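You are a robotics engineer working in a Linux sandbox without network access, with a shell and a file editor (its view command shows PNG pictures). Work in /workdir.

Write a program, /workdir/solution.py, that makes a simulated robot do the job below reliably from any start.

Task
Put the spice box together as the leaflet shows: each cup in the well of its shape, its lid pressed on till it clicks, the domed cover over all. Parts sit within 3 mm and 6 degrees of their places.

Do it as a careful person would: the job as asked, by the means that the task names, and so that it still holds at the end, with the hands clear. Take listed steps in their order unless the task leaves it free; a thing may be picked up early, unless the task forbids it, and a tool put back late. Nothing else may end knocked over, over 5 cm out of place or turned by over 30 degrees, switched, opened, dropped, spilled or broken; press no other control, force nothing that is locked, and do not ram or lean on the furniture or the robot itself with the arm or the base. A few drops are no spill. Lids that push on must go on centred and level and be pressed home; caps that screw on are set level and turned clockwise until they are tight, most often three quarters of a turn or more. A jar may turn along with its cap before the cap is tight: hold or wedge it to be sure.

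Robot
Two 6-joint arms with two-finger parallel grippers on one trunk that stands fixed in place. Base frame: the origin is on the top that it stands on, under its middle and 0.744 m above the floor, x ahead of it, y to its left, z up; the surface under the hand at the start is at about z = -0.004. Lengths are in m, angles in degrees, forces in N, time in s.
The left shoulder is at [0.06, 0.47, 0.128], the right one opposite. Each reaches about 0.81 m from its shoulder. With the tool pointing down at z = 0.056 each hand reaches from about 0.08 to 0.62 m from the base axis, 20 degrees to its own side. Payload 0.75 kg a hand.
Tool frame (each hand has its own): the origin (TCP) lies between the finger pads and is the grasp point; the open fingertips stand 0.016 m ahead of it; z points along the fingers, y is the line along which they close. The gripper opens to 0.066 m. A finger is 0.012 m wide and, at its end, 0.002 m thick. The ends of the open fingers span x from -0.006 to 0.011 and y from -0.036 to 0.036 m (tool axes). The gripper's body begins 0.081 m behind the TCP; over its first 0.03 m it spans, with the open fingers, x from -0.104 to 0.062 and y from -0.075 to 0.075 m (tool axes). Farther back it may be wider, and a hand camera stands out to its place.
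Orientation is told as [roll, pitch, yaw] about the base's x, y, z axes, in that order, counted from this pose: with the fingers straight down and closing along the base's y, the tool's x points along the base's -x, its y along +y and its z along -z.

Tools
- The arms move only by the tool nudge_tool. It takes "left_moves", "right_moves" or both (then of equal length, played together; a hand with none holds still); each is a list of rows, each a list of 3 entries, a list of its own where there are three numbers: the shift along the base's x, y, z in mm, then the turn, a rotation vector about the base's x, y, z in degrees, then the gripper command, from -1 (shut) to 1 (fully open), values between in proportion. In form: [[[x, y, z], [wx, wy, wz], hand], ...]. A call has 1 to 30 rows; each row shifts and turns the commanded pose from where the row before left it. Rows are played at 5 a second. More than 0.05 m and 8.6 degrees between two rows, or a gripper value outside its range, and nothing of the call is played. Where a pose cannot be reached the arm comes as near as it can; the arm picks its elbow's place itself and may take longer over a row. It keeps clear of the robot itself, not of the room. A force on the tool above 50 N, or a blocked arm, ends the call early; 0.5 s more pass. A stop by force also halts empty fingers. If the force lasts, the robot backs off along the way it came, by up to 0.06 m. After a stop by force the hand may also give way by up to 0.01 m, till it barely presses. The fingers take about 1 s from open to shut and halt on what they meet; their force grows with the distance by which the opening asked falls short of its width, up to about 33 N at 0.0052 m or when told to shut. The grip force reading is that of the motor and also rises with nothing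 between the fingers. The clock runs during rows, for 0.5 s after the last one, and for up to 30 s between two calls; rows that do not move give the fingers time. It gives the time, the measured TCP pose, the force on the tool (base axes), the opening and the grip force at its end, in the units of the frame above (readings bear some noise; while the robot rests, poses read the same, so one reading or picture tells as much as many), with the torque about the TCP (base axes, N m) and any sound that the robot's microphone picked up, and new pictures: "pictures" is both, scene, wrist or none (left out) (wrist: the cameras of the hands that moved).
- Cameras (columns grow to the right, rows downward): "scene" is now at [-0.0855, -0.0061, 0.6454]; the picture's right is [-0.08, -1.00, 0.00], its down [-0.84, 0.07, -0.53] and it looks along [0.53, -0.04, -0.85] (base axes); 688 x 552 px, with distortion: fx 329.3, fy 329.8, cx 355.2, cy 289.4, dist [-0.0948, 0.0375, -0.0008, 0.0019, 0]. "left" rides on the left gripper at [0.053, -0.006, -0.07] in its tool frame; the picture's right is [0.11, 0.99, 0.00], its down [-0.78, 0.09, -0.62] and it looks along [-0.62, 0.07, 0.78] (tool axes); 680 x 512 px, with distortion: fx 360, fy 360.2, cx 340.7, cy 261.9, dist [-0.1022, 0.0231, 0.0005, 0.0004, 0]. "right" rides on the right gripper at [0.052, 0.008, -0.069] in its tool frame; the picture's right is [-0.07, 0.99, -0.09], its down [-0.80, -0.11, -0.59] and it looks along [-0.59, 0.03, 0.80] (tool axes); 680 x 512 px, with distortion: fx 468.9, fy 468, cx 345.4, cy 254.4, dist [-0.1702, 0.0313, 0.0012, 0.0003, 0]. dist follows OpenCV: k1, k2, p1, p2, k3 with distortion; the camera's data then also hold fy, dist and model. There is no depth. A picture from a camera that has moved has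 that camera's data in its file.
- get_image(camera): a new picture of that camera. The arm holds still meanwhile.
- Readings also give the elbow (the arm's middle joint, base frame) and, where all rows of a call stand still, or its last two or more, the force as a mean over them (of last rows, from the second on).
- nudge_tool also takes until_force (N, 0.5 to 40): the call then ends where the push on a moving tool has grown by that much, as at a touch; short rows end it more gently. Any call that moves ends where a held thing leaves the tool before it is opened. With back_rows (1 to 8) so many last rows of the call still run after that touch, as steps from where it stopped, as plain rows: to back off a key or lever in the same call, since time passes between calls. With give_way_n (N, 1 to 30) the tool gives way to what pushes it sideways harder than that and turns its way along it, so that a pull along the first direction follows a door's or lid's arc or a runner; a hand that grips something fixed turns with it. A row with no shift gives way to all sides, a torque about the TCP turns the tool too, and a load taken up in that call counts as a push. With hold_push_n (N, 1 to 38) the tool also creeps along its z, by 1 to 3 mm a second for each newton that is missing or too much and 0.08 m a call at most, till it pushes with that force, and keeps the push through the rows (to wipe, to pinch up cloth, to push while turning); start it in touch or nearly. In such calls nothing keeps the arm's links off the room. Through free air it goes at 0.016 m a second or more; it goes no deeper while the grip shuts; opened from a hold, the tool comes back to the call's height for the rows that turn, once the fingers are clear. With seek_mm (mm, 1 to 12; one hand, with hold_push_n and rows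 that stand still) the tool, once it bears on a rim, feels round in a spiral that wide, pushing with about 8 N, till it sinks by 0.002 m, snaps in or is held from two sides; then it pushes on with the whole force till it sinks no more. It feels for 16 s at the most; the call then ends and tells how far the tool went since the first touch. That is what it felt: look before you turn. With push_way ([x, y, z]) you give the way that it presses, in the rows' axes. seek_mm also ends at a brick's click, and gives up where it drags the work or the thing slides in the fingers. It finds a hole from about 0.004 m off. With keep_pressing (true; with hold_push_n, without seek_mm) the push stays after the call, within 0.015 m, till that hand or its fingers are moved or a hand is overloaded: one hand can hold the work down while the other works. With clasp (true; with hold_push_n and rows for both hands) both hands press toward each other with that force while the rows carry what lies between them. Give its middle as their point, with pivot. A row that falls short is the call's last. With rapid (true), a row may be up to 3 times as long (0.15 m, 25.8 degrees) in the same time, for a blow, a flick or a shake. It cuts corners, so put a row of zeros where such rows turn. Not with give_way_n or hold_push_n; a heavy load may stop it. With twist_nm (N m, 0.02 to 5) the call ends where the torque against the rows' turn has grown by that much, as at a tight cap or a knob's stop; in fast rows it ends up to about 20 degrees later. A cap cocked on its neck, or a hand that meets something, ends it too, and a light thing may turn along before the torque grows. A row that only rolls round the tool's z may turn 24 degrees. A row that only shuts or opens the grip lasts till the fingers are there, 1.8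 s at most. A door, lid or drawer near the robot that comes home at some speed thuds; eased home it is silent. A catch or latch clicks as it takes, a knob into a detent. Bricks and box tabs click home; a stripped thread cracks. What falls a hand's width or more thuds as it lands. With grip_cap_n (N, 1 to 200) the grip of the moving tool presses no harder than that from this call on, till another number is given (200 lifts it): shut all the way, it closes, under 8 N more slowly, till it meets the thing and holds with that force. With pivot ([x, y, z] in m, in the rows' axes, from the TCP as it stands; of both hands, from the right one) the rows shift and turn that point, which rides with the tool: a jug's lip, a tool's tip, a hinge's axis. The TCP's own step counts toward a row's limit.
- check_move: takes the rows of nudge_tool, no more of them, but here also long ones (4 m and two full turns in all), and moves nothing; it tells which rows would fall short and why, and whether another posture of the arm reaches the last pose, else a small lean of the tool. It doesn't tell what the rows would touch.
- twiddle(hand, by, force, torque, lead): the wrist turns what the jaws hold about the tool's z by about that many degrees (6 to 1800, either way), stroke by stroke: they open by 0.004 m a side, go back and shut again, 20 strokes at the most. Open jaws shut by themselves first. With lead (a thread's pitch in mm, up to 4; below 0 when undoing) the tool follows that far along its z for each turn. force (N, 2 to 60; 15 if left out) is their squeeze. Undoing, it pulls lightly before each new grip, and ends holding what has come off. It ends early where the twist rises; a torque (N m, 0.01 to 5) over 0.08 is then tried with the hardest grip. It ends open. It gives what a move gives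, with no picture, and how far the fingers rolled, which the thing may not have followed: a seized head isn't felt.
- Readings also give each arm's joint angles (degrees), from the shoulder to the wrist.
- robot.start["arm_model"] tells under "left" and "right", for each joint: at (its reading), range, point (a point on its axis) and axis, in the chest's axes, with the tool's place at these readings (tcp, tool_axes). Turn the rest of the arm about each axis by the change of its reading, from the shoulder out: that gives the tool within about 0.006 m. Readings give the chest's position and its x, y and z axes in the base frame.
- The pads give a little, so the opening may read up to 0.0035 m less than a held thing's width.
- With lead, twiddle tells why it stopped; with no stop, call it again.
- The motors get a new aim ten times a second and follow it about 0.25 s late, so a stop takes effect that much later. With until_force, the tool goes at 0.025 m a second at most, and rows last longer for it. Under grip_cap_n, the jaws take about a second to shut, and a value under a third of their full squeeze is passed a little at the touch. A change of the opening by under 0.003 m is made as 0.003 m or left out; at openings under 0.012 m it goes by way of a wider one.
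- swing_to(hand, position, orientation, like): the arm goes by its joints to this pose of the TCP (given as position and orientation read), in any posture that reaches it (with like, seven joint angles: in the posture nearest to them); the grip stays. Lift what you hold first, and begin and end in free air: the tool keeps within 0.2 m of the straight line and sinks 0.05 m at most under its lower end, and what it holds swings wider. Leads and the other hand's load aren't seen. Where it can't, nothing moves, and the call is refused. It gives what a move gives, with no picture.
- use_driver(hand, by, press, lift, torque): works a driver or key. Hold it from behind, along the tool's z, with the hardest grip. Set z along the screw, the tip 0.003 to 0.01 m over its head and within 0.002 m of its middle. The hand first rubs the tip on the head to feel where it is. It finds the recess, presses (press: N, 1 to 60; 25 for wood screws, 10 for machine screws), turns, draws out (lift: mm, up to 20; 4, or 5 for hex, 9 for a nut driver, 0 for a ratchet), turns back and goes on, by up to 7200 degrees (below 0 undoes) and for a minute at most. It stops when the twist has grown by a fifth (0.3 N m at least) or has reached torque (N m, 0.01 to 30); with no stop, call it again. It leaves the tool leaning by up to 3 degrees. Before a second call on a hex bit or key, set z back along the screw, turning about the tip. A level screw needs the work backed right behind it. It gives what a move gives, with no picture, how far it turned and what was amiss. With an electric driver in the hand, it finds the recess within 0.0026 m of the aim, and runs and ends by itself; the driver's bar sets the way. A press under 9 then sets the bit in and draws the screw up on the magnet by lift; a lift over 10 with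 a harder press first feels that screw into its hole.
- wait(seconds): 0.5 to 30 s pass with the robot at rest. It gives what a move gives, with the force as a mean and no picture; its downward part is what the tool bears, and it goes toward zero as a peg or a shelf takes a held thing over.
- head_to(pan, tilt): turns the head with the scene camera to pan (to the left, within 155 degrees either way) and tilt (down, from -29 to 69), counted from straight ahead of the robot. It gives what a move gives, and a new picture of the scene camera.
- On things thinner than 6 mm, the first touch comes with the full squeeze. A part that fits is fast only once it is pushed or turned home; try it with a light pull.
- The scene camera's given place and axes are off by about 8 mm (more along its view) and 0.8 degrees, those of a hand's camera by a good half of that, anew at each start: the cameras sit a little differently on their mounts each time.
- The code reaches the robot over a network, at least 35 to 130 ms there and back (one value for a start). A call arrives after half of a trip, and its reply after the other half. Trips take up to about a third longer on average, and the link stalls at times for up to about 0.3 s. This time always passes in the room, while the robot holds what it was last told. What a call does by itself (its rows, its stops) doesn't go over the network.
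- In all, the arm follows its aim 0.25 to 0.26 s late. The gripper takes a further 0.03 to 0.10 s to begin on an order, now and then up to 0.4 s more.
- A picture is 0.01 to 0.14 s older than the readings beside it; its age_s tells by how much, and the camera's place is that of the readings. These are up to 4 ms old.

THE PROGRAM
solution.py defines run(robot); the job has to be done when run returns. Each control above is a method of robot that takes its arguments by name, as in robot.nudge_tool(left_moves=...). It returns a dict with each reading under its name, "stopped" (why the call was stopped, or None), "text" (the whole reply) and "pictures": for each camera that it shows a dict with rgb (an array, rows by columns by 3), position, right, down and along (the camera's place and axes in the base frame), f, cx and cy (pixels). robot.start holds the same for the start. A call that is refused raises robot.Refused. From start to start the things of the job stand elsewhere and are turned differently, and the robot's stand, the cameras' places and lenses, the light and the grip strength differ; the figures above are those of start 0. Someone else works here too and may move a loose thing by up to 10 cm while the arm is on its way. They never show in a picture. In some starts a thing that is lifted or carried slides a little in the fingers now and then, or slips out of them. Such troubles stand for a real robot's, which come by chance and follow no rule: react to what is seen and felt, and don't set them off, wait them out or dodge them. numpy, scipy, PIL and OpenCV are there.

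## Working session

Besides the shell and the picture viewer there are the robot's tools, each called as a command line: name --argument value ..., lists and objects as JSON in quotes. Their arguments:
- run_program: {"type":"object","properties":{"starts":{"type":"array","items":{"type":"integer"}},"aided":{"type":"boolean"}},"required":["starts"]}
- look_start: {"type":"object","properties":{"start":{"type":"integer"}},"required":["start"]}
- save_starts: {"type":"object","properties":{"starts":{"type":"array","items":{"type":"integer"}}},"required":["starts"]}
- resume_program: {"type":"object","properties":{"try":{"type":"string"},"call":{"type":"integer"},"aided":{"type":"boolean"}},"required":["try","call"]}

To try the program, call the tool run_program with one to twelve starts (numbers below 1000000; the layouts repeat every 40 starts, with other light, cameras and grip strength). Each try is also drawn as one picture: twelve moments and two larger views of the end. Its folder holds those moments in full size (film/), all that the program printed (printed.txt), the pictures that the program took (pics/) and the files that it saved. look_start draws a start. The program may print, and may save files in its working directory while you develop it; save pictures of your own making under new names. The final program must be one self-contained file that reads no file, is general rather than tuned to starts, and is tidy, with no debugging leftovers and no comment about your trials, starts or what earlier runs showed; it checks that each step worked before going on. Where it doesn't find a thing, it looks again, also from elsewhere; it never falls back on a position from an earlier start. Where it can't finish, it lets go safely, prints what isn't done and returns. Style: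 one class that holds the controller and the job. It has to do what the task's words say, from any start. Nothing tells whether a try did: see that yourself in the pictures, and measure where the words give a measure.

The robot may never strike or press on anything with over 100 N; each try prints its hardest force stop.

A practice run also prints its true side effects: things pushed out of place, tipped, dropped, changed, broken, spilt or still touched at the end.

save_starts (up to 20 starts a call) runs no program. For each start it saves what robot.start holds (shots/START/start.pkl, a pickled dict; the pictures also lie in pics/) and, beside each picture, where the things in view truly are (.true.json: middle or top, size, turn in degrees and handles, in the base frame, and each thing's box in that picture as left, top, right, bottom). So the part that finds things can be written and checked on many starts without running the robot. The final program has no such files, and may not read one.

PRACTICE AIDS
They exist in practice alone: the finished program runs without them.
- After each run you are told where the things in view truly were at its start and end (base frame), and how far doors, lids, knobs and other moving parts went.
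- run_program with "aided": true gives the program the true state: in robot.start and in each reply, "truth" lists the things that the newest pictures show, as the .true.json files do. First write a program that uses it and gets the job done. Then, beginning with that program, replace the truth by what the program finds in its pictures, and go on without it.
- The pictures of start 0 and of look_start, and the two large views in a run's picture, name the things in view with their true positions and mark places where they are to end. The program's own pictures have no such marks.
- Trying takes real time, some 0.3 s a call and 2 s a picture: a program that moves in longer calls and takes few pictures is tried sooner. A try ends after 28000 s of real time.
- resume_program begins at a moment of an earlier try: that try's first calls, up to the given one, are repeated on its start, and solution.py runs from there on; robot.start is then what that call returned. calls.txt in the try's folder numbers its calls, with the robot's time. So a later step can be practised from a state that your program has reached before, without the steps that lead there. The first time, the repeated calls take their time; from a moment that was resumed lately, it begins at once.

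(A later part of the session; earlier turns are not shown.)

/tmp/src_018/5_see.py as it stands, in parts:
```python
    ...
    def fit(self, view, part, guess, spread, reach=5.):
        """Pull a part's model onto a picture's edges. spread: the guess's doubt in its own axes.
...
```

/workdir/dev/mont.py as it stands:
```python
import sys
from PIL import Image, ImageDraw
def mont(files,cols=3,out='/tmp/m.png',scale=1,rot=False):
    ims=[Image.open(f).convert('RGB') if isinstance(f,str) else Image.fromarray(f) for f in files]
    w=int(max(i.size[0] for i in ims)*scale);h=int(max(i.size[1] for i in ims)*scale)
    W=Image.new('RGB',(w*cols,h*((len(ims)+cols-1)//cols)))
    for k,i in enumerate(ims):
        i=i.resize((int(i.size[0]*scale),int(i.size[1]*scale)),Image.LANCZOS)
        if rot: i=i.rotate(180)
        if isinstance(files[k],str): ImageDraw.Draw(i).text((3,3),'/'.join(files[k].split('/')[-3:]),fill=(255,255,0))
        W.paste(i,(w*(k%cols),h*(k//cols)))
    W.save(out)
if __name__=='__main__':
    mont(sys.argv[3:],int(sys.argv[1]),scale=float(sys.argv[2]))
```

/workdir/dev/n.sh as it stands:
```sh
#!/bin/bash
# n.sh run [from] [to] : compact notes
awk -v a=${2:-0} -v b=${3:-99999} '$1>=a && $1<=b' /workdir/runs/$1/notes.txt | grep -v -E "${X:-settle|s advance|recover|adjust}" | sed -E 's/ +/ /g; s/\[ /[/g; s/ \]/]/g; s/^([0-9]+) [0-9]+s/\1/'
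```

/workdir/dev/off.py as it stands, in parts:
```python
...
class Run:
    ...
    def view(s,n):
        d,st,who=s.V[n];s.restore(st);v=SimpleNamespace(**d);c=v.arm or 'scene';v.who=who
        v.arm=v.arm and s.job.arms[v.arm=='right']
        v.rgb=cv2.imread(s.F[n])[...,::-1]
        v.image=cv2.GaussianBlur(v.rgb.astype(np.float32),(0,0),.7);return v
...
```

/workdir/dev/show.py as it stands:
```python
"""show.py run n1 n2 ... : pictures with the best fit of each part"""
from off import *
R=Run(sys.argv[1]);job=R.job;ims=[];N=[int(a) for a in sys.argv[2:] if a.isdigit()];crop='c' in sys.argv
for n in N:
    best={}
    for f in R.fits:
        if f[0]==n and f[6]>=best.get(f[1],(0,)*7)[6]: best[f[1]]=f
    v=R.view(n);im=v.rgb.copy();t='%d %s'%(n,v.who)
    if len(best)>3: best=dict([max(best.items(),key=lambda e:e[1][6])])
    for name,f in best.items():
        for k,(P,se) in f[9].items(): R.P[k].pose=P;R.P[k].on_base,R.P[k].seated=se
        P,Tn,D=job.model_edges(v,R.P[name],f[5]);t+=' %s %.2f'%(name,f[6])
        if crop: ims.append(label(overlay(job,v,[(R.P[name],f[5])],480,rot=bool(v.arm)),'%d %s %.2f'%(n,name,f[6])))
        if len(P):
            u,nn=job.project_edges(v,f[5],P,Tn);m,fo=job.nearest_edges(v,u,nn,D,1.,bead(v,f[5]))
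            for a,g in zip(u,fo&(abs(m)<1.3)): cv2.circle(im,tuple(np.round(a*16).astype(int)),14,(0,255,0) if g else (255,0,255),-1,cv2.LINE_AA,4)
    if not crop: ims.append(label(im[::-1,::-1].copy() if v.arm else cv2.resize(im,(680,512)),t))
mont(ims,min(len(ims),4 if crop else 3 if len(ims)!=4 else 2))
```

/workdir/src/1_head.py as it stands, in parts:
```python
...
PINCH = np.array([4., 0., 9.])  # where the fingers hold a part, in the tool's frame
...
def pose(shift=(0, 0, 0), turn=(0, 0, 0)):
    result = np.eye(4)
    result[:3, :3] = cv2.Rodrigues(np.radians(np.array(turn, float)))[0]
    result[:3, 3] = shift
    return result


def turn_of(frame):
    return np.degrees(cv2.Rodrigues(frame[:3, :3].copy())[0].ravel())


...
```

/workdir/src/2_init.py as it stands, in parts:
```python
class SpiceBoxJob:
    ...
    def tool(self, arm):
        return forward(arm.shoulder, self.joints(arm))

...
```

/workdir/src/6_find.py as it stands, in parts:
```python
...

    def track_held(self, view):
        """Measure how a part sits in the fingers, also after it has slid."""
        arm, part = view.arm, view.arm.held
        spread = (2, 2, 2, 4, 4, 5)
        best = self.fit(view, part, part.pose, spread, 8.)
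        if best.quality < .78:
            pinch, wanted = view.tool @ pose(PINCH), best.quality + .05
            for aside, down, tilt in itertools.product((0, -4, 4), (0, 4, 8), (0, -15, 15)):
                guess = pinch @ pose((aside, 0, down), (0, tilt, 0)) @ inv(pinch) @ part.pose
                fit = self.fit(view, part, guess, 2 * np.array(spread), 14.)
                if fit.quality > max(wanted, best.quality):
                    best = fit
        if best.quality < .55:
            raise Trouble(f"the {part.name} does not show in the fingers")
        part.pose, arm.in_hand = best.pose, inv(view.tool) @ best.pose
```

run_program --starts '[3,5,6,12,13,14,15,16,17,18,19]' --aided true

```text
start 3: the program ran to its end; ended at 780 s after 562 calls; force stops 0; side effects: none; picture: runs/020_start3/film.png
truly, at the start (base frame, m): spice box base middle [0.094, 0.153, 0.003], turned -170.0 degrees; round spice cup middle [0.408, 0.281, 0.012], turned -170.0 degrees; square spice cup middle [0.277, 0.164, 0.012], turned -15.0 degrees; hexagonal spice cup middle [0.353, 0.341, 0.012], turned 170.0 degrees; oval spice cup middle [0.409, 0.084, 0.012], turned 163.0 degrees; domed cover middle [0.317, -0.162, 0.043], turned -171.0 degrees; round copper lid middle [0.244, 0.368, 0.005], turned 6.0 degrees; square copper lid middle [0.051, -0.143, 0.005], turned -24.0 degrees; hexagonal copper lid middle [0.21, 0.014, 0.005], turned -45.0 degrees; oval copper lid middle [-0.014, -0.171, 0.005], turned -16.0 degrees; leaflet middle [0.62, -0.04, 0.124], turned -101.0 degrees
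truly, at the end (base frame, m): spice box base middle [0.093, 0.151, 0.003], turned -170.0 degrees; domed cover middle [0.093, 0.151, 0.051], turned -177.0 degrees
Trouble: stopped in row 5 (left hand): the held thing left the tool; the commanded pose is now the measured one
The spice box is put together.

start 5: the program ran to its end; ended at 837 s after 565 calls; force stops 0; side effects: none; picture: runs/020_start5/film.png
truly, at the start (base frame, m): spice box base middle [0.341, -0.096, 0.002], turned 92.0 degrees; round spice cup middle [0.175, -0.069, 0.011], turned 175.0 degrees; square spice cup middle [0.201, 0.275, 0.011], turned -109.0 degrees; hexagonal spice cup middle [0.344, 0.093, 0.011], turned -121.0 degrees; oval spice cup middle [0.217, 0.087, 0.011], turned 107.0 degrees; domed cover middle [0.365, -0.365, 0.043], turned 134.0 degrees; round copper lid middle [0.127, 0.049, 0.004], turned -119.0 degrees; square copper lid middle [0.183, -0.345, 0.004], turned 36.0 degrees; hexagonal copper lid middle [0.199, 0.335, 0.004], turned 95.0 degrees; oval copper lid middle [0.071, -0.28, 0.004], turned 151.0 degrees; leaflet middle [0.591, -0.026, 0.137], turned -84.0 degrees
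truly, at the end (base frame, m): spice box base middle [0.341, -0.095, 0.002], turned 92.0 degrees; round spice cup middle [0.309, -0.128, 0.016], turned 162.0 degrees; square spice cup middle [0.307, -0.063, 0.016], turned 92.0 degrees; oval spice cup middle [0.373, -0.061, 0.016], turned 136.0 degrees; domed cover middle [0.34, -0.095, 0.052], turned 166.0 degrees; round copper lid middle [0.309, -0.128, 0.04], turned -178.0 degrees; square copper lid middle [0.307, -0.063, 0.04], turned -178.0 degrees; hexagonal copper lid middle [0.375, -0.127, 0.04], turned 152.0 degrees; oval copper lid middle [0.373, -0.061, 0.04], turned 137.0 degrees
Trouble: the hexagonal cup is not where it was
The spice box is put together.

start 6: the program ran to its end; ended at 717 s after 511 calls; force stops 0; side effects: none; picture: runs/020_start6/film.png
truly, at the start (base frame, m): spice box base middle [0.232, 0.006, 0.006], turned -35.0 degrees; round spice cup middle [0.239, 0.284, 0.015], turned -23.0 degrees; square spice cup middle [0.312, 0.231, 0.015], turned 158.0 degrees; hexagonal spice cup middle [0.058, 0.147, 0.015], turned 103.0 degrees; oval spice cup middle [0.415, -0.025, 0.015], turned 26.0 degrees; domed cover middle [0.35, -0.286, 0.046], turned 85.0 degrees; round copper lid middle [0.069, -0.342, 0.008], turned -85.0 degrees; square copper lid middle [0.343, -0.144, 0.008], turned -118.0 degrees; hexagonal copper lid middle [0.2, -0.289, 0.008], turned -74.0 degrees; oval copper lid middle [0.118, 0.326, 0.008], turned -95.0 degrees; leaflet middle [0.559, -0.049, 0.132], turned -96.0 degrees
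truly, at the end (base frame, m): spice box base middle [0.232, 0.006, 0.006], turned -35.0 degrees; round spice cup middle [0.224, 0.05, 0.02], turned -56.0 degrees; square spice cup middle [0.276, 0.014, 0.02], turned 146.0 degrees; hexagonal spice cup middle [0.187, -0.003, 0.02], turned 26.0 degrees; oval spice cup middle [0.24, -0.038, 0.02], turned -169.0 degrees; domed cover middle [0.232, 0.006, 0.054], turned 111.0 degrees; round copper lid middle [0.224, 0.05, 0.043], turned 168.0 degrees; square copper lid middle [0.276, 0.014, 0.043], turned -33.0 degrees; oval copper lid middle [0.24, -0.038, 0.043], turned -168.0 degrees
The spice box is put together.

start 12: the program ran to its end; ended at 722 s after 511 calls; force stops 0; side effects: none; picture: runs/020_start12/film.png
truly, at the start (base frame, m): spice box base middle [0.298, 0.051, 0.006], turned -83.0 degrees; round spice cup middle [0.146, 0.258, 0.015], turned 134.0 degrees; square spice cup middle [0.448, 0.435, 0.015], turned -82.0 degrees; hexagonal spice cup middle [0.384, 0.225, 0.015], turned -9.0 degrees; oval spice cup middle [0.472, 0.156, 0.015], turned 99.0 degrees; domed cover middle [0.451, -0.231, 0.047], turned 161.0 degrees; round copper lid middle [0.097, -0.228, 0.008], turned 140.0 degrees; square copper lid middle [0.108, 0.034, 0.008], turned 139.0 degrees; hexagonal copper lid middle [0.433, 0.285, 0.008], turned -95.0 degrees; oval copper lid middle [0.396, -0.058, 0.008], turned -109.0 degrees; leaflet middle [0.64, 0.098, 0.121], turned -85.0 degrees
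truly, at the end (base frame, m): spice box base middle [0.299, 0.051, 0.006], turned -83.0 degrees; round spice cup middle [0.327, 0.087, 0.021], turned 111.0 degrees; square spice cup middle [0.334, 0.023, 0.02], turned -172.0 degrees; hexagonal spice cup middle [0.263, 0.079, 0.02], turned -22.0 degrees; oval spice cup middle [0.27, 0.015, 0.021], turned 142.0 degrees; domed cover middle [0.298, 0.05, 0.055], turned -162.0 degrees; round copper lid middle [0.327, 0.086, 0.044], turned 12.0 degrees; square copper lid middle [0.334, 0.023, 0.043], turned 98.0 degrees; hexagonal copper lid middle [0.263, 0.079, 0.043], turned -84.0 degrees; oval copper lid middle [0.271, 0.015, 0.044], turned 145.0 degrees
The spice box is put together.

start 13: the program ran to its end; ended at 733 s after 507 calls; force stops 0; side effects: none; picture: runs/020_start13/film.png
truly, at the start (base frame, m): spice box base middle [0.438, 0.017, 0.004], turned -3.0 degrees; round spice cup middle [0.43, 0.135, 0.013], turned 45.0 degrees; square spice cup middle [0.384, 0.23, 0.013], turned -97.0 degrees; hexagonal spice cup middle [0.413, 0.367, 0.013], turned 86.0 degrees; oval spice cup middle [0.342, 0.431, 0.013], turned 122.0 degrees; domed cover middle [0.365, -0.189, 0.044], turned 167.0 degrees; round copper lid middle [0.267, 0.042, 0.006], turned 23.0 degrees; square copper lid middle [0.292, -0.013, 0.006], turned -95.0 degrees; hexagonal copper lid middle [0.178, -0.35, 0.006], turned -35.0 degrees; oval copper lid middle [0.189, 0.189, 0.006], turned 76.0 degrees; leaflet middle [0.639, 0.01, 0.13], turned -94.0 degrees
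truly, at the end (base frame, m): spice box base middle [0.438, 0.017, 0.004], turned -3.0 degrees; round spice cup middle [0.408, 0.05, 0.018], turned 42.0 degrees; square spice cup middle [0.471, 0.047, 0.018], turned -93.0 degrees; hexagonal spice cup middle [0.405, -0.013, 0.018], turned 57.0 degrees; domed cover middle [0.439, 0.018, 0.052], turned 179.0 degrees; round copper lid middle [0.408, 0.05, 0.04], turned 45.0 degrees; square copper lid middle [0.471, 0.047, 0.04], turned -93.0 degrees; oval copper lid middle [0.467, -0.015, 0.041], turned -139.0 degrees
The spice box is put together.

start 14: the program ran to its end; ended at 801 s after 584 calls; force stops 0; side effects: none; picture: runs/020_start14/film.png
truly, at the start (base frame, m): spice box base middle [0.433, -0.06, 0.007], turned -81.0 degrees; round spice cup middle [0.221, -0.065, 0.016], turned -87.0 degrees; square spice cup middle [0.246, 0.183, 0.016], turned 153.0 degrees; hexagonal spice cup middle [0.504, 0.112, 0.016], turned -60.0 degrees; oval spice cup middle [0.22, 0.35, 0.016], turned 132.0 degrees; domed cover middle [0.478, -0.332, 0.048], turned 37.0 degrees; round copper lid middle [0.177, -0.238, 0.009], turned 78.0 degrees; square copper lid middle [0.239, -0.317, 0.009], turned -140.0 degrees; hexagonal copper lid middle [0.274, -0.406, 0.009], turned 136.0 degrees; oval copper lid middle [0.387, 0.146, 0.009], turned 105.0 degrees; leaflet middle [0.665, 0.135, 0.121], turned -83.0 degrees
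truly, at the end (base frame, m): spice box base middle [0.433, -0.06, 0.007], turned -81.0 degrees; round spice cup middle [0.46, -0.022, 0.021], turned -122.0 degrees; square spice cup middle [0.471, -0.088, 0.021], turned -171.0 degrees; hexagonal spice cup middle [0.395, -0.032, 0.021], turned -141.0 degrees; oval spice cup middle [0.404, -0.098, 0.021], turned -37.0 degrees; domed cover middle [0.432, -0.06, 0.057], turned 61.0 degrees; round copper lid middle [0.46, -0.022, 0.045], turned 103.0 degrees; square copper lid middle [0.471, -0.088, 0.045], turned 99.0 degrees; oval copper lid middle [0.404, -0.098, 0.045], turned 143.0 degrees
The spice box is put together.

start 15: the program ran to its end; ended at 717 s after 500 calls; force stops 0; side effects: none; picture: runs/020_start15/film.png
truly, at the start (base frame, m): spice box base middle [0.316, -0.023, 0.007], turned 115.0 degrees; round spice cup middle [0.239, 0.118, 0.016], turned 155.0 degrees; square spice cup middle [0.441, -0.095, 0.016], turned 99.0 degrees; hexagonal spice cup middle [0.385, 0.189, 0.016], turned -13.0 degrees; oval spice cup middle [0.302, 0.154, 0.016], turned -175.0 degrees; domed cover middle [0.394, -0.296, 0.047], turned -82.0 degrees; round copper lid middle [0.14, 0.066, 0.009], turned -69.0 degrees; square copper lid middle [0.145, 0.183, 0.009], turned -84.0 degrees; hexagonal copper lid middle [0.147, -0.127, 0.009], turned 47.0 degrees; oval copper lid middle [0.287, -0.183, 0.009], turned -57.0 degrees; leaflet middle [0.608, 0.02, 0.142], turned -79.0 degrees
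truly, at the end (base frame, m): spice box base middle [0.317, -0.019, 0.007], turned 115.0 degrees; round spice cup middle [0.302, -0.061, 0.021], turned 165.0 degrees; hexagonal spice cup middle [0.359, -0.035, 0.021], turned -65.0 degrees; oval spice cup middle [0.332, 0.024, 0.021], turned 159.0 degrees; domed cover middle [0.317, -0.02, 0.056], turned -27.0 degrees; round copper lid middle [0.302, -0.061, 0.044], turned -57.0 degrees; square copper lid middle [0.275, -0.003, 0.044], turned -65.0 degrees; oval copper lid middle [0.332, 0.024, 0.044], turned -19.0 degrees
The spice box is put together.

start 16: the program ran to its end; ended at 824 s after 565 calls; force stops 0; side effects: none; picture: runs/020_start16/film.png
truly, at the start (base frame, m): spice box base middle [0.284, -0.016, 0.004], turned 56.0 degrees; round spice cup middle [0.414, -0.193, 0.013], turned 45.0 degrees; square spice cup middle [0.077, 0.297, 0.013], turned -11.0 degrees; hexagonal spice cup middle [0.235, -0.163, 0.013], turned -144.0 degrees; oval spice cup middle [0.109, 0.201, 0.013], turned -65.0 degrees; domed cover middle [0.419, -0.445, 0.045], turned 137.0 degrees; round copper lid middle [0.261, 0.244, 0.006], turned -119.0 degrees; square copper lid middle [0.124, -0.235, 0.006], turned -169.0 degrees; hexagonal copper lid middle [0.278, -0.484, 0.006], turned 120.0 degrees; oval copper lid middle [0.41, -0.252, 0.006], turned 13.0 degrees; leaflet middle [0.554, -0.019, 0.127], turned -83.0 degrees
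truly, at the end (base frame, m): spice box base middle [0.331, -0.082, 0.004], turned 56.0 degrees; round spice cup middle [0.285, -0.09, 0.018], turned -49.0 degrees; square spice cup middle [0.322, -0.036, 0.018], turned 56.0 degrees; hexagonal spice cup middle [0.34, -0.127, 0.018], turned -124.0 degrees; oval spice cup middle [0.377, -0.072, 0.018], turned -79.0 degrees; domed cover middle [0.33, -0.081, 0.054], turned -166.0 degrees; round copper lid middle [0.285, -0.09, 0.042], turned -108.0 degrees; square copper lid middle [0.322, -0.036, 0.042], turned 145.0 degrees; hexagonal copper lid middle [0.34, -0.127, 0.042], turned 176.0 degrees; oval copper lid middle [0.377, -0.072, 0.042], turned -79.0 degrees
The spice box is put together.

start 17: the program ran to its end; ended at 771 s after 521 calls; force stops 0; side effects: none; picture: runs/020_start17/film.png
truly, at the start (base frame, m): spice box base middle [0.344, -0.058, 0.004], turned 36.0 degrees; round spice cup middle [0.213, 0.129, 0.013], turned -91.0 degrees; square spice cup middle [0.509, 0.04, 0.013], turned -137.0 degrees; hexagonal spice cup middle [0.29, 0.138, 0.013], turned 162.0 degrees; oval spice cup middle [0.251, 0.362, 0.013], turned 112.0 degrees; domed cover middle [0.486, -0.288, 0.043], turned -5.0 degrees; round copper lid middle [0.084, -0.22, 0.005], turned 108.0 degrees; square copper lid middle [0.19, -0.132, 0.005], turned -130.0 degrees; hexagonal copper lid middle [0.324, -0.467, 0.005], turned 9.0 degrees; oval copper lid middle [0.43, 0.171, 0.005], turned -153.0 degrees; leaflet middle [0.671, -0.008, 0.121], turned -78.0 degrees
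truly, at the end (base frame, m): spice box base middle [0.329, -0.032, 0.004], turned 43.0 degrees; hexagonal spice cup middle [0.328, -0.076, 0.017], turned 163.0 degrees; oval spice cup middle [0.374, -0.033, 0.017], turned -92.0 degrees; domed cover middle [0.329, -0.032, 0.051], turned 38.0 degrees; square copper lid middle [0.331, 0.013, 0.04], turned -136.0 degrees; oval copper lid middle [0.374, -0.033, 0.04], turned -94.0 degrees
Trouble: the left hand does not get where it should
The spice box is put together.

start 18: the program ran to its end; ended at 721 s after 521 calls; force stops 0; side effects: none; picture: runs/020_start18/film.png
truly, at the start (base frame, m): spice box base middle [0.361, -0.008, 0.001], turned -69.0 degrees; round spice cup middle [0.402, 0.268, 0.01], turned 100.0 degrees; square spice cup middle [0.338, 0.203, 0.01], turned 102.0 degrees; hexagonal spice cup middle [0.484, 0.012, 0.01], turned 129.0 degrees; oval spice cup middle [0.396, 0.152, 0.01], turned -78.0 degrees; domed cover middle [0.412, -0.271, 0.042], turned -176.0 degrees; round copper lid middle [0.13, -0.231, 0.003], turned 11.0 degrees; square copper lid middle [0.145, -0.117, 0.003], turned -89.0 degrees; hexagonal copper lid middle [0.262, 0.15, 0.003], turned 16.0 degrees; oval copper lid middle [0.159, 0.038, 0.003], turned 178.0 degrees; leaflet middle [0.637, -0.077, 0.127], turned -96.0 degrees
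truly, at the end (base frame, m): spice box base middle [0.362, -0.007, 0.001], turned -69.0 degrees; round spice cup middle [0.38, 0.034, 0.015], turned 72.0 degrees; square spice cup middle [0.404, -0.025, 0.015], turned 111.0 degrees; hexagonal spice cup middle [0.32, 0.011, 0.015], turned 51.0 degrees; oval spice cup middle [0.343, -0.049, 0.015], turned -24.0 degrees; domed cover middle [0.361, -0.007, 0.05], turned -128.0 degrees; round copper lid middle [0.38, 0.034, 0.038], turned 18.0 degrees; square copper lid middle [0.404, -0.025, 0.038], turned -158.0 degrees; hexagonal copper lid middle [0.32, 0.011, 0.038], turned -8.0 degrees; oval copper lid middle [0.343, -0.049, 0.038], turned 154.0 degrees
Trouble: the right hand does not get where it should
The spice box is put together.

start 19: the program ran to its end; ended at 730 s after 513 calls; force stops 0; side effects: none; picture: runs/020_start19/film.png
truly, at the start (base frame, m): spice box base middle [0.299, 0.002, 0.003], turned -117.0 degrees; round spice cup middle [0.456, -0.109, 0.012], turned 179.0 degrees; square spice cup middle [0.277, 0.17, 0.012], turned -113.0 degrees; hexagonal spice cup middle [0.455, 0.073, 0.012], turned 24.0 degrees; oval spice cup middle [0.5, 0.147, 0.012], turned 1.0 degrees; domed cover middle [0.366, -0.275, 0.045], turned 18.0 degrees; round copper lid middle [0.195, -0.287, 0.005], turned 129.0 degrees; square copper lid middle [0.228, -0.469, 0.005], turned -136.0 degrees; hexagonal copper lid middle [0.316, 0.364, 0.005], turned -8.0 degrees; oval copper lid middle [0.175, 0.071, 0.005], turned 120.0 degrees; leaflet middle [0.613, -0.113, 0.121], turned -100.0 degrees
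truly, at the end (base frame, m): spice box base middle [0.299, 0.002, 0.003], turned -117.0 degrees; round spice cup middle [0.344, 0.017, 0.017], turned -133.0 degrees; square spice cup middle [0.314, -0.043, 0.017], turned 152.0 degrees; hexagonal spice cup middle [0.285, 0.047, 0.017], turned 63.0 degrees; oval spice cup middle [0.254, -0.013, 0.017], turned 108.0 degrees; domed cover middle [0.299, 0.002, 0.053], turned 51.0 degrees; round copper lid middle [0.344, 0.017, 0.041], turned 133.0 degrees; square copper lid middle [0.314, -0.043, 0.041], turned -26.0 degrees; hexagonal copper lid middle [0.285, 0.047, 0.041], turned -57.0 degrees; oval copper lid middle [0.254, -0.013, 0.041], turned 108.0 degrees
The spice box is put together.
```

```bash
cd /workdir/dev; python3 sum.py 020; for r in 17 18; do n=$(grep '!! advance' ../runs/020_start$r/notes.txt | head -1 | cut -d' ' -f1); echo "-- $r"; X=adjust ./n.sh 020_start$r $((n-14)) $((n+12)) | cut -c1-160; done
```

```text
== 020_start3 562 780s real 715 Fmax 40 checks 0 short 0 circles 0 relays 2
  seat [0.3 0.2 1.] [0.4 0.2 0.3] [0.6 -0.3 1.5] [0.4 -0.9 0.5] [0.7 -0.7 0.5] [0.3 0.4 0.3] [0.3 -0.8 1.3] [0.6 -1.4 0.7] [1.6 0.4 1.1]
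  snap ['24', '24', '17', '17'] minq {'held': 0.69, 'track base': 0.73}
     265 370s held 1 q0.97/148 [0.1 -0.3 -5.] [-1. 0.1 0.2] pinch [4.9 0.7 15.4] w35.3
   520 725s !! advance stopped in row 5 (left hand): the held thing left the tool; the commanded pose is now the measured o
== 020_start5 565 837s real 734 Fmax 41 checks 0 short 0 circles 2 relays 2
  seat [1. 0. 1.8] [0.1 0.5 0.4] [0.7 0.8 3.6] [0.5 0.6 0.5] [0.4 -0.5 0.5] [0.6 0. 0.3] [1.9 -0.7 0.3] [0.8 -0.6 0.6] [2. -0.4 1.1]
  snap ['30', '30', '17', '24'] minq {'held': 0.75, 'track base': 0.62}
   294 454s !! advance the hexagonal cup is not where it was
== 020_start6 511 717s real 656 Fmax 40 checks 1 short 0 circles 5 relays 0
  seat [1. 1.1 1.] [1.1 -0.6 0.3] [0.2 -0.3 0.6] [0.8 -0.2 1.3] [0.3 0.7 1.5] [0.4 1. 2.2] [0.4 0.6 2.2] [1.4 -1.4 0.9] [1.1 -1.1 1.]
  snap ['35', '24', '24', '24'] minq {'held': 0.61, 'track base': 0.76}
     213 321s held 1 q0.82/121 [0.5 0.2 -9.8] [-0. -0.3 -2.2] pinch [0.7 -0.1 18.7] w29.8
== 020_start12 511 722s real 659 Fmax 44 checks 0 short 0 circles 6 relays 0
  seat [0.6 -1.3 0.8] [0.6 -0.2 1.7] [0.4 -0.5 2.1] [0.7 0.2 0.8] [1. -1.2 0.9] [0.3 -0.2 1.3] [0.2 -0. 4.1] [1.2 -0.8 2.] [1.6 -1.2 0.6]
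  snap ['10', '10', '17', '10'] minq {'held': 0.79, 'track base': 0.77}
== 020_start13 507 733s real 712 Fmax 42 checks 0 short 0 circles 4 relays 0
  seat [0.9 0.8 3.3] [0.4 -0.2 0.7] [0.1 -0.5 1.3] [1.1 0.6 3.] [1. 0.5 0.6] [0. -0.3 0.4] [0.6 0.4 2.2] [0.5 -1.5 1.4] [0.5 0.5 0.1]
  snap ['35', '24', '30', '38'] minq {'held': 0.78, 'track base': 0.71}
     399 561s held 1 q0.98/90 [-2. -2.9 -0.] [-0.6 0. -4.1] pinch [5.6 -0.5 12.1] w11.6
== 020_start14 584 800s real 746 Fmax 49 checks 0 short 0 circles 3 relays 3
  seat [0.3 -0. 0.7] [0.2 0. 0.5] [0.6 0.5 1.2] [0.9 0.1 2.1] [0.4 0.1 0.2] [0.7 -0.5 0.4] [0.1 0. 1.1] [1.7 -0.8 1.4] [0.4 -0.2 0.2]
  snap ['24', '35', '24', '30'] minq {'held': 0.7, 'track base': 0.78}
== 020_start15 500 717s real 634 Fmax 42 checks 0 short 0 circles 1 relays 0
  seat [0.2 1.1 0.5] [0.4 0.9 0.9] [0.6 0.7 0.6] [0.6 0.6 0.6] [0.1 -0.6 0.8] [0.7 -0.7 0.5] [0.3 -0.2 3.4] [0.8 -0.2 2.] [1.7 -0.7 0.6]
  snap ['30', '30', '30', '30'] minq {'held': 0.8, 'track base': 0.77}
== 020_start16 565 824s real 719 Fmax 42 checks 0 short 0 circles 0 relays 1
  seat [0.4 1.3 1.1] [0.2 1. 0.6] [1. -1.3 1.3] [0.5 -0.3 1.4] [0.1 0. 1.] [0.2 -0. 0.2] [0.2 -0.3 0.9] [0.5 -1.3 1.] [0.9 1. 1.1]
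  snap ['10', '17', '6.0', '10'] minq {'held': 0.7, 'track base': 0.7}
== 020_start17 521 771s real 761 Fmax 45 checks 0 short 0 circles 6 relays 0
  seat [0.8 -0.2 1.] [0.3 1.3 0.1] [1.3 -1.5 0.9] [0.9 -1.4 0.9] [0.3 0.7 1.9] [0.3 0.9 0.6] [1. -1. 4.7] [0.4 -0.7 0.6] [2.1 -0.8 1.5]
  snap ['30', '30', '30', '24'] minq {'held': 0.68, 'track base': 0.68}
     212 335s held 28 q0.68/103 [1.4 -4.1 1.4] [-8. -3.7 2.4] pinch [4.3 -0. 11.4] w29.3
   216 341s !! advance the left hand does not get where it should
     229 368s held 28 q0.89/133 [-1.3 -1.8 11.1] [-6.6 5.2 -7.8] pinch [6.7 0.1 0.7] w29.3
     428 643s held 28 q0.77/75 [-0.8 0.5 0.5] [1.2 0.7 6.2] pinch [4.2 0.1 9.1] w11.6
== 020_start18 521 721s real 653 Fmax 43 checks 0 short 0 circles 2 relays 0
  seat [0.9 0.1 1.1] [0.3 0.1 1.2] [0.6 0.4 0.1] [0.8 0.2 0.9] [0.2 -0.3 0.2] [1. -1. 0.2] [0.2 -0.4 3.8] [1.5 0.1 0.7] [0.7 -0.1 0.6]
  snap ['10', '17', '30', '10'] minq {'held': 0.81, 'track base': 0.79}
     483 666s held 28 q0.87/110 [1.2 2.1 -5.5] [0.7 -0.4 -0.] pinch [3. 0. 13.6] w22.2
   488 672s !! advance the right hand does not get where it should
== 020_start19 513 730s real 657 Fmax 41 checks 0 short 0 circles 8 relays 0
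  seat [0.9 0.4 0.5] [0.2 0.1 1.4] [0.6 -0.4 1.3] [0.3 0.2 0.9] [0.1 0.5 1.4] [0.4 0.3 0.1] [0.3 0.8 0.3] [0.4 -1.1 2.1] [2.1 -1.2 1.1]
  snap ['24', '24', '30', '30'] minq {'held': 0.74, 'track base': 0.81}
-- 17
203 track oval cup q0.98/141 [0.2 -0.1 0.1] [-0. 0. -0.4] z1.3
204 settle 1 [-1.3 0.8 -1.8] [0.2 0.3 0.2]
205 track oval cup q0.99/142 [0.2 -0.1 -0.7] [-0. 0. 0.7] z0.6
207 settle 2 [-0.1 0.2 1.1] [0.1 -0.1 0.1]
209 held 1 q0.95/121 [1. 0.2 -0.4] [-0. -0.2 0.1] pinch [3. 0. 12.2] w29.3
212 held 28 q0.68/103 [1.4 -4.1 1.4] [-8. -3.7 2.4] pinch [4.3 -0. 11.4] w29.3
212 track base q0.90/206 [-0.1 -0.2 0.7] [0.1 -0.1 0.3] z0.4
216 !! advance the left hand does not get where it should
216 recover
217 advance oval cup
223 track base q0.72/356 [1.4 -0.1 -0.3] [0.4 0.2 -1.2] z-0.3
227 PLAN oval cup left e1.4 lean-17 final [231.6 467.6] [374.6 -38.] 5.2s
-- 18
475 track cover q0.82/131 [-8.6 5.2 -0.1] [0.1 0.2 -0.] z-0.1
476 settle 1 [-0.6 -1. -1.4] [-0.1 0. 0.]
477 track cover q0.84/127 [-0.2 -0.4 0.6] [-0. 0.2 -0.] z0.5
478 settle 1 [-0.9 0.1 -1.1] [-0.2 0.1 0.1]
480 held 1 q0.90/113 [-0.6 0.8 -0.] [0.2 0.1 0.] pinch [3.2 0.1 7.9] w22.2
483 held 28 q0.87/110 [1.2 2.1 -5.5] [0.7 -0.4 -0.] pinch [3. 0. 13.6] w22.2
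488 !! advance the right hand does not get where it should
488 recover
489 advance cover
494 track base q0.83/718 [-0.5 0.1 -0.1] [-0.1 -0.2 0.1] z0.4
498 PLAN cover right e0.4 lean11 final [207.6 -470.7] [363.3 -10.8] 3.9s
500 held 1 q0.87/110 [-0.3 -0.3 0.3] [0.1 0.2 -0.] pinch [3.4 -0.1 13.2] w22.2
```

```bash
cd /workdir/dev; cat > calls.py <<'E'
from off import *
R=Run(sys.argv[1]);t0=0
for n,name,k,o in R.calls:
    if int(sys.argv[2])<=n<=int(sys.argv[3]) and name=='nudge_tool':
        s='left' if 'left_moves' in k else 'right';rows=k[s+'_moves']
        print(n,s[0],len(rows),'sum',np.sum([r[0] for r in rows],0).round(1),'pos',np.array(o[s+'_position'])*1000,o[s+'_orientation'],'F',o[s+'_contact_force'],'w%.1f'%(o[s+'_grip_width']*1000),o['stopped'] or '')
    elif int(sys.argv[2])<=n<=int(sys.argv[3]) and n in R.V:
        T=R.V[n][1]['truth'];print(n,name,{a:((np.array(t['centre'])*1000).round(1),t['yaw']) for a,t in T.items() if t['n']==n and any(w in a for w in sys.argv[4:])})
E
python3 calls.py 020_start17 207 240 base 'oval sp'; X=adjust ./n.sh 020_start17 227 262;  python3 calls.py 020_start18 478 489 base cover; python3 show.py 020_start17 209 212 223 229
```

```text
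207 l 2 sum [ 6.1 -4.7  8.7] pos [254.3 359.5  29.4] [-1.8, 25.9, -68.5] F [-1.5, -0.6, -5.9] w44.1 
208 l 3 sum [0. 0. 0.] pos [255.4 359.2  30.5] [-1.6, 25.7, -68.6] F [1.7, -3.0, -0.5] w29.3 
209 get_image {'spice box base': (array([344., -58.,   4.]), 36.0), 'oval spice cup': (array([252., 362.,  13.]), 112.0)}
210 l 5 sum [-0.2 -0.2 27.4] pos [256.  359.1  57.1] [-1.3, 25.4, -68.4] F [1.2, -1.5, -4.7] w29.3 
211 l 28 sum [ 129.4 -411.2   20.5] pos [391.9 -50.5  74.5] [2.1, 23.1, 80.7] F [2.3, -2.5, 3.2] w29.3 
212 get_image {'spice box base': (array([344., -58.,   4.]), 36.0), 'oval spice cup': (array([388., -63.,  60.]), -99.0)}
213 l 7 sum [ -0.1   3.2 -19.9] pos [391.8 -47.9  53.2] [7.4, 16.2, 80.0] F [-2.3, 3.2, 1.7] w29.3 
214 l 2 sum [-0.5  0.3 -1.2] pos [390.4 -47.5  45.4] [8.0, 15.6, 80.4] F [5.5, -6.6, 1.2] w29.3 
215 l 3 sum [ 0.7 -0.7 13.9] pos [390.8 -46.8  54.8] [7.4, 15.7, 80.1] F [-1.9, 4.2, -1.1] w29.3 
216 l 3 sum [ -1.3   0.4 -15.8] pos [389.  -46.5  45.8] [8.2, 15.4, 80.8] F [-7.0, 9.4, -1.1] w29.3 
217 l 10 sum [-39.5  51.7 -18.7] pos [361.9  -2.7  37.9] [19.7, 5.6, 84.5] F [12.0, -14.0, 1.9] w29.3 
218 get_image {'spice box base': (array([330., -33.,   4.]), 43.0), 'oval spice cup': (array([357., -15.,  32.]), -102.0)}
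219 l 23 sum [-127.7  471.1  140.4] pos [221.2 469.8 180.5] [-0.9, 2.0, 0.2] F [5.8, -2.4, 4.6] w29.3 
221 get_image {'spice box base': (array([329., -32.,   4.]), 43.0), 'oval spice cup': (array([215., 472., 175.]), 177.0)}
222 r 19 sum [ 79.2 433.4 -66.8] pos [314.8 -36.2 107.4] [2.3, 8.3, 42.8] F [-8.2, -14.7, -2.2] w66.1 
223 get_image {'spice box base': (array([329., -32.,   4.]), 43.0), 'oval spice cup': (array([215., 472., 175.]), 177.0)}
224 r 19 sum [ -78.3 -434.1   66.8] pos [ 235.7 -465.   181.5] [1.1, -3.1, 2.8] F [4.6, -0.8, 1.6] w66.1 
228 l 23 sum [ 155.7 -497.2  -94.3] pos [377.4 -20.6  76.7] [7.4, 15.6, 87.0] F [-10.9, 14.7, -1.1] w29.3 
229 get_image {'spice box base': (array([329., -32.,   4.]), 43.0), 'oval spice cup': (array([374., -33.,  73.]), -99.0)}
230 l 8 sum [ -2.7   2.5 -40.1] pos [376.5 -20.4  41.3] [1.9, 8.8, 93.7] F [1.6, -1.1, 1.9] w29.3 
231 get_image {'spice box base': (array([329., -32.,   4.]), 43.0), 'oval spice cup': (array([374., -33.,  38.]), -92.0)}
232 l 3 sum [ 1.7 -2.2 -2.6] pos [377.2 -19.8  36. ] [1.7, 8.1, 93.8] F [-6.1, 10.0, 0.8] w29.3 
233 l 2 sum [-1.9  1.9 -4.9] pos [376.4 -19.6  32.7] [1.8, 7.8, 93.9] F [-2.7, 5.2, 1.3] w29.3 
234 l 2 sum [ 1.  -1.7 14.3] pos [376.3 -19.4  30.6] [1.8, 7.8, 94.1] F [8.3, -9.7, -3.2] w29.3 
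235 l 2 sum [ 1.2 -2.5  6.6] pos [375.5 -20.   33.5] [1.8, 7.6, 93.7] F [0.2, -1.1, -6.5] w29.3 
236 l 2 sum [ 3.2  4.8 -3.9] pos [375.4 -20.7  33.5] [1.7, 7.9, 93.6] F [12.3, -18.4, -2.2] w29.3 
237 l 7 sum [ -1.4   2.8 -14.8] pos [375.9 -20.1  29.2] [1.6, 8.1, 93.5] F [10.4, -15.3, 2.6] w29.3 
238 l 6 sum [ -0.3   1.8 -20. ] pos [375.9 -20.7  27.2] [1.8, 7.9, 93.7] F [-2.2, 2.8, 11.5] w29.3 
239 l 3 sum [ 1.  -3.  12.2] pos [375.9 -20.8  27.2] [1.8, 8.0, 93.7] F [-5.0, 8.6, 3.2] w29.3 
240 get_image {'spice box base': (array([329., -32.,   4.]), 43.0), 'oval spice cup': (array([373., -33.,  23.]), -92.0)}
227 PLAN oval cup left e1.4 lean-17 final [231.6 467.6] [374.6 -38.] 5.2s
229 held 28 q0.89/133 [-1.3 -1.8 11.1] [-6.6 5.2 -7.8] pinch [6.7 0.1 0.7] w29.3
229 track base q0.91/210 [-0.3 0. 0.6] [0. 0.1 -0.] z0.2
230 settle 1 [0.5 0.1 -1.3] [-0.1 -0.1 -0.2]
231 held 28 q0.77/115 [-0.2 0. 0.6] [-0.6 0.2 -0.1] pinch [6.5 0.2 0.] w29.3
231 track base q0.87/130 [-0.1 0.4 -0.3] [-0.1 0. -0.1] z-0.1
233 settle 2 [0.3 0.9 -2.8] [0.3 0.2 0.1]
236 settle 3 [-0.7 -0.2 -2.] [0.2 0. -0.2]
237 press 6.0 0 [-0.2 0.4 8.4] F [10.4 -15.3 2.6]
238 press 11 [-0.3 -0.2 6.4] F [-2.2 2.8 11.5]
240 held 28 q0.83/111 [0.1 0. -0.2] [0.2 -0.1 0.8] pinch [6.5 0.1 0.3] w29.3
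240 seat put_in q0.83 [0.3 6.2 0.8]
244 advance oval cup
251 PLAN oval cup right e1.0 lean-0 final [374.1 -38.] [374.2 -37.7] 3.9s
252 press_cup right oval cup
253 track base q0.75/241 [0.8 -0.9 0.5] [0.1 0.1 -0.2] z0.5
253 seat look_over q0.81 [1.1 4. 2.1]
257 settle 3 [-0.2 -0.5 -0.8] [-0.3 0.2 -0.]
259 press 8 [-1.3 -1. 5.6] F [0. -0.3 0.7]
260 press 10 [0.4 0.2 2.5] F [-4.6 -4.2 9.4]
261 press 12 [0.7 0.5 2.4] F [8.1 10.2 9.2]
262 press 16 [0.4 0.1 -1.1] F [-3.6 -4.9 14.2]
478 r 6 sum [  4.3   2.2 -23.8] pos [ 412.1 -270.3   88. ] [2.9, -12.6, 27.0] F [1.0, -0.5, 3.7] w36.7 
479 r 3 sum [0. 0. 0.] pos [ 412.2 -270.2   87.5] [2.9, -12.6, 27.0] F [-0.6, -0.3, 2.7] w22.2 
480 get_image {'spice box base': (array([362.,  -7.,   1.]), -69.0), 'domed cover': (array([ 412., -271.,   42.]), -176.0)}
481 r 5 sum [ 2.7  1.7 38. ] pos [ 408.1 -272.   104.3] [2.8, -11.2, 26.9] F [1.8, 0.7, -12.1] w22.2 
482 r 17 sum [-57.2 262.8  49.6] pos [357.2  -6.3 153.9] [3.0, -12.3, 65.1] F [7.8, 11.4, -1.7] w22.2 
483 get_image {'spice box base': (array([362.,  -7.,   1.]), -69.0), 'domed cover': (array([358.,  -7., 101.]), -142.0)}
484 get_image {'spice box base': (array([362.,  -7.,   1.]), -69.0), 'domed cover': (array([358.,  -7., 101.]), -142.0)}
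485 r 3 sum [ 5.6 -1.7 -8.2] pos [360.7  -9.4 150.6] [3.4, -11.2, 64.4] F [-10.3, -14.9, -9.0] w22.2 
486 r 3 sum [-5.1  2.3 16.1] pos [359.1  -7.5 154. ] [3.0, -11.3, 64.6] F [0.1, -1.6, -8.8] w22.2 
487 r 3 sum [ 5.1 -1.5  2.6] pos [361.   -5.7 156.6] [3.0, -12.0, 64.7] F [-3.4, -3.6, -9.8] w22.2 
488 r 2 sum [-1.5 -2.3 -3.9] pos [360.6  -6.1 152.6] [3.0, -11.9, 64.6] F [11.6, 18.6, -1.7] w22.2 
489 r 3 sum [1.1 2.1 0.4] pos [360.3  -6.8 165.6] [3.1, -11.7, 64.7] F [-10.4, -16.4, -9.0] w22.2 
```

View /tmp/m.png

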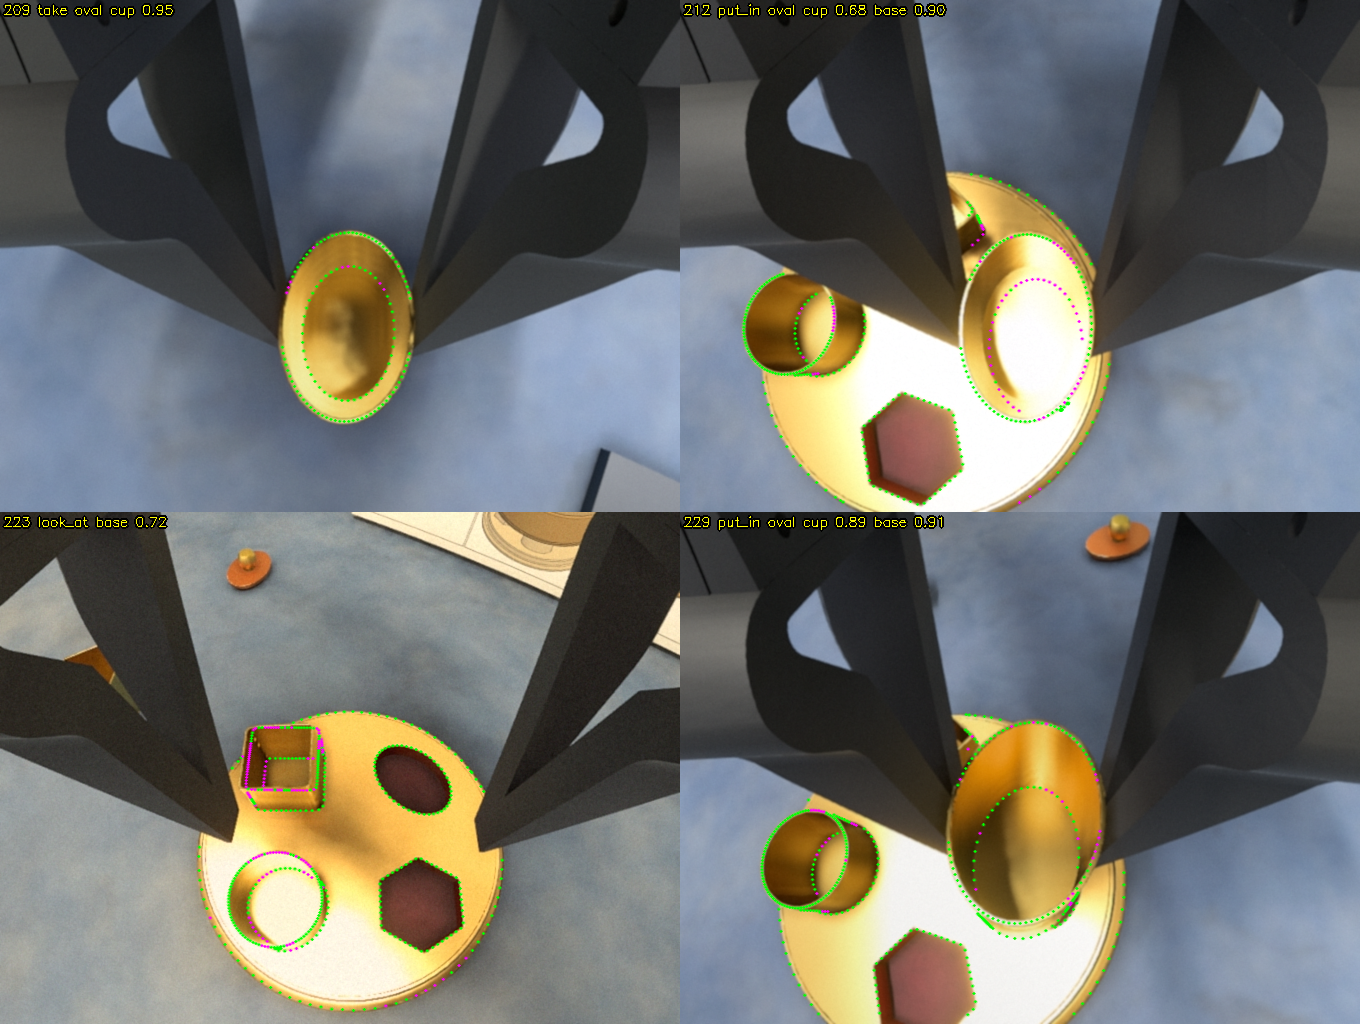

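```bash
cd /workdir/dev; cat > d3.py <<'E'
from off import *
for d in sorted(glob.glob('/workdir/runs/020_start*'))+sorted(glob.glob('/workdir/runs/018_start*')):
    R=Run(d.split('/')[-1]);j=R.job;by={}
    for f in R.fits:
        if f[8]=='track_held': by.setdefault(f[0],[]).append(f)
    for n,F in by.items():
        v=R.view(n);p=R.P[F[0][1]];g=F[0][2]
        def ch(T):
            P=v.tool@pose(PINCH);D=inv(P)@T@inv(g)@P;return D[:3,3],turn_of(D)
        big=norm(ch(F[0][5])[0])>2.5 or norm(ch(F[0][5])[1])>3
        if len(F)==1 and not big: continue
        t=j.fit(v,p,g,(.3,.3,.3,.3,.3,.3),2.);b=max(F,key=lambda f:f[6])
        s=lambda T:' '.join('%.0f'%x for x in ch(T)[0])+'|'+' '.join('%.0f'%x for x in ch(T)[1])
        print(d[-11:].lstrip('/'),n,v.who[:4],p.name[:3],p.kind,'same %.2f'%t.quality,'first %.2f'%F[0][6],s(F[0][5]).replace('-0','0'),*(('  best %.2f'%b[6],s(b[5]).replace('-0','0')) if b[6]>F[0][6]+.05 else ()))
E
python3 d3.py
```

```text
020_start12 420 put_ ova lid same 0.84 first 0.90 0 0 0|1 1 4
020_start13 399 take ova lid same 0.12 first 0.98 3 -2 1|-1 0 4
020_start13 441 take hex lid same 0.54 first 0.78 1 2 -2|0 1 1
020_start14 272 put_ ova cup same 0.82 first 0.95 0 0 2|0 0 4
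020_start14 390 put_ squ lid same 0.87 first 0.70 1 0 -2|2 -1 1
020_start14 463 set_ ova lid same 0.61 first 0.94 0 0 3|1 0 1
020_start14 491 put_ ova lid same 0.77 first 0.78 0 0 0|0 0 0
020_start14 519 take hex lid same 0.77 first 0.94 -1 0 -1|-1 1 -3
020_start14 560 take cov cover same 0.75 first 0.77 0 0 0|0 0 0
020_start15 340 put_ squ lid same 0.89 first 0.75 0 1 0|0 0 -1   best 0.91 0 1 0|0 0 0
020_start15 369 take rou lid same 0.24 first 0.91 -3 1 0|0 0 0
020_start16 135 put_ squ cup same 0.82 first 0.77 1 0 0|0 0 0   best 0.84 -1 0 1|0 2 1
020_start16 195 put_ rou cup same 0.81 first 0.77 0 0 0|0 0 0   best 0.84 0 0 0|0 0 0
020_start16 197 put_ rou cup same 0.81 first 0.77 1 0 0|0 1 0   best 0.89 1 0 0|0 0 0
020_start16 484 put_ ova lid same 0.71 first 0.70 1 0 0|0 0 0
020_start16 513 put_ hex lid same 0.71 first 0.76 1 0 0|-1 -1 -2   best 0.85 1 0 0|-2 -1 0
020_start16 550 put_ cov cover same 0.75 first 0.76 0 0 0|0 0 0
020_start17 212 put_ ova cup same 0.69 first 0.55 1 0 0|3 5 0   best 0.68 1 0 -1|6 7 0
020_start17 229 put_ ova cup same 0.44 first 0.68 1 -1 -8|-9 2 8   best 0.89 2 0 -11|-7 6 7
020_start17 231 put_ ova cup same 0.79 first 0.77 0 0 -1|0 1 0
020_start17 240 put_ ova cup same 0.77 first 0.72 1 0 -1|-2 1 2   best 0.83 0 0 0|0 0 -1
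020_start17 348 take squ lid same 0.63 first 0.94 0 0 0|0 0 4
020_start17 428 put_ ova lid same 0.93 first 0.71 0 0 -1|-2 1 -6   best 0.77 0 0 -1|-2 1 -6
020_start18 295 put_ hex cup same 0.72 first 0.72 0 0 0|0 0 0   best 0.82 -1 0 2|0 -2 0
020_start18 346 put_ squ lid same 0.76 first 0.93 0 0 3|0 0 -1
020_start18 483 put_ cov cover same 0.28 first 0.46 2 -1 -2|2 2 0   best 0.87 0 0 6|0 -1 0
020_start19 379 put_ rou lid same 0.75 first 0.76 0 0 0|0 0 0   best 0.88 0 0 -1|0 0 0
020_start19 416 put_ ova lid same 0.84 first 0.74 0 0 -1|0 0 1
020_start19 452 put_ hex lid same 0.76 first 0.76 0 0 0|1 1 1
020_start3 265 put_ hex cup same 0.57 first 0.97 0 0 5|0 -1 0
020_start3 366 put_ rou lid same 0.73 first 0.75 1 0 -1|1 0 0
020_start3 486 take cov cover same 0.87 first 0.69 0 -1 1|-1 0 0
020_start3 542 take cov cover same 0.75 first 0.74 0 1 1|1 -1 0
020_start3 545 put_ cov cover same 0.29 first 0.85 0 0 3|0 0 0
020_start3 555 put_ cov cover same 0.85 first 0.70 -1 0 1|1 -1 0
020_start5 326 put_ hex cup same 0.87 first 0.76 1 0 0|0 -1 0   best 0.91 0 0 0|0 0 0
020_start5 418 put_ rou lid same 0.75 first 0.75 0 0 0|0 0 0
020_start6 209 take ova cup same 0.76 first 0.77 0 0 0|0 0 0
020_start6 213 put_ ova cup same 0.38 first 0.82 -2 0 9|0 0 2
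020_start6 411 take ova lid same 0.45 first 0.93 0 -3 0|0 0 0
020_start6 449 take hex lid same 0.69 first 0.94 0 -1 0|-1 1 4
020_start6 487 take cov cover same 0.84 first 0.61 -1 0 2|-1 0 0
020_start6 490 put_ cov cover same 0.64 first 0.63 0 0 0|0 0 0   best 0.88 1 0 -1|1 1 0
018_start10 351 put_ squ lid same 0.62 first 0.86 0 0 0|1 0 -6
018_start10 355 put_ squ lid same 0.89 first 0.64 1 0 -2|3 1 -1   best 0.87 0 1 0|0 0 0
018_start10 389 put_ rou lid same 0.77 first 0.77 0 0 0|0 0 0
018_start10 486 take cov cover same 0.85 first 0.76 0 0 0|0 1 0
018_start10 489 put_ cov cover same 0.74 first 0.77 0 0 0|0 0 0   best 0.84 0 0 0|0 -2 0
018_start11 385 put_ squ lid same 0.93 first 0.78 0 0 0|0 0 0
018_start3 263 put_ hex cup same 0.53 first 0.97 0 0 5|0 -1 0
018_start5 184 put_ rou cup same 0.75 first 0.78 0 0 0|0 0 0   best 0.92 0 0 -1|0 1 0
018_start5 420 put_ hex cup same 0.83 first 0.77 0 1 -1|0 -2 0   best 0.93 0 1 -1|0 0 0
018_start5 435 put_ hex cup same 0.88 first 0.76 0 0 -1|0 -2 0   best 0.93 -1 0 0|0 0 0
018_start6 88 put_ squ cup same 0.95 first 0.77 1 0 0|0 -1 0   best 0.94 0 0 0|0 0 0
018_start6 211 put_ ova cup same 0.39 first 0.52 -1 -1 4|-2 0 10   best 0.92 -3 0 15|0 0 -1
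018_start8 395 take rou lid same 0.18 first 0.97 0 3 0|0 0 0
018_start8 403 put_ rou lid same 0.85 first 0.63 0 0 0|-1 0 0   best 0.86 0 0 0|0 0 0
018_start8 439 put_ ova lid same 0.46 first 0.79 -2 0 -2|-1 1 -3
018_start8 471 put_ hex lid same 0.76 first 0.82 1 0 -2|1 0 1
```

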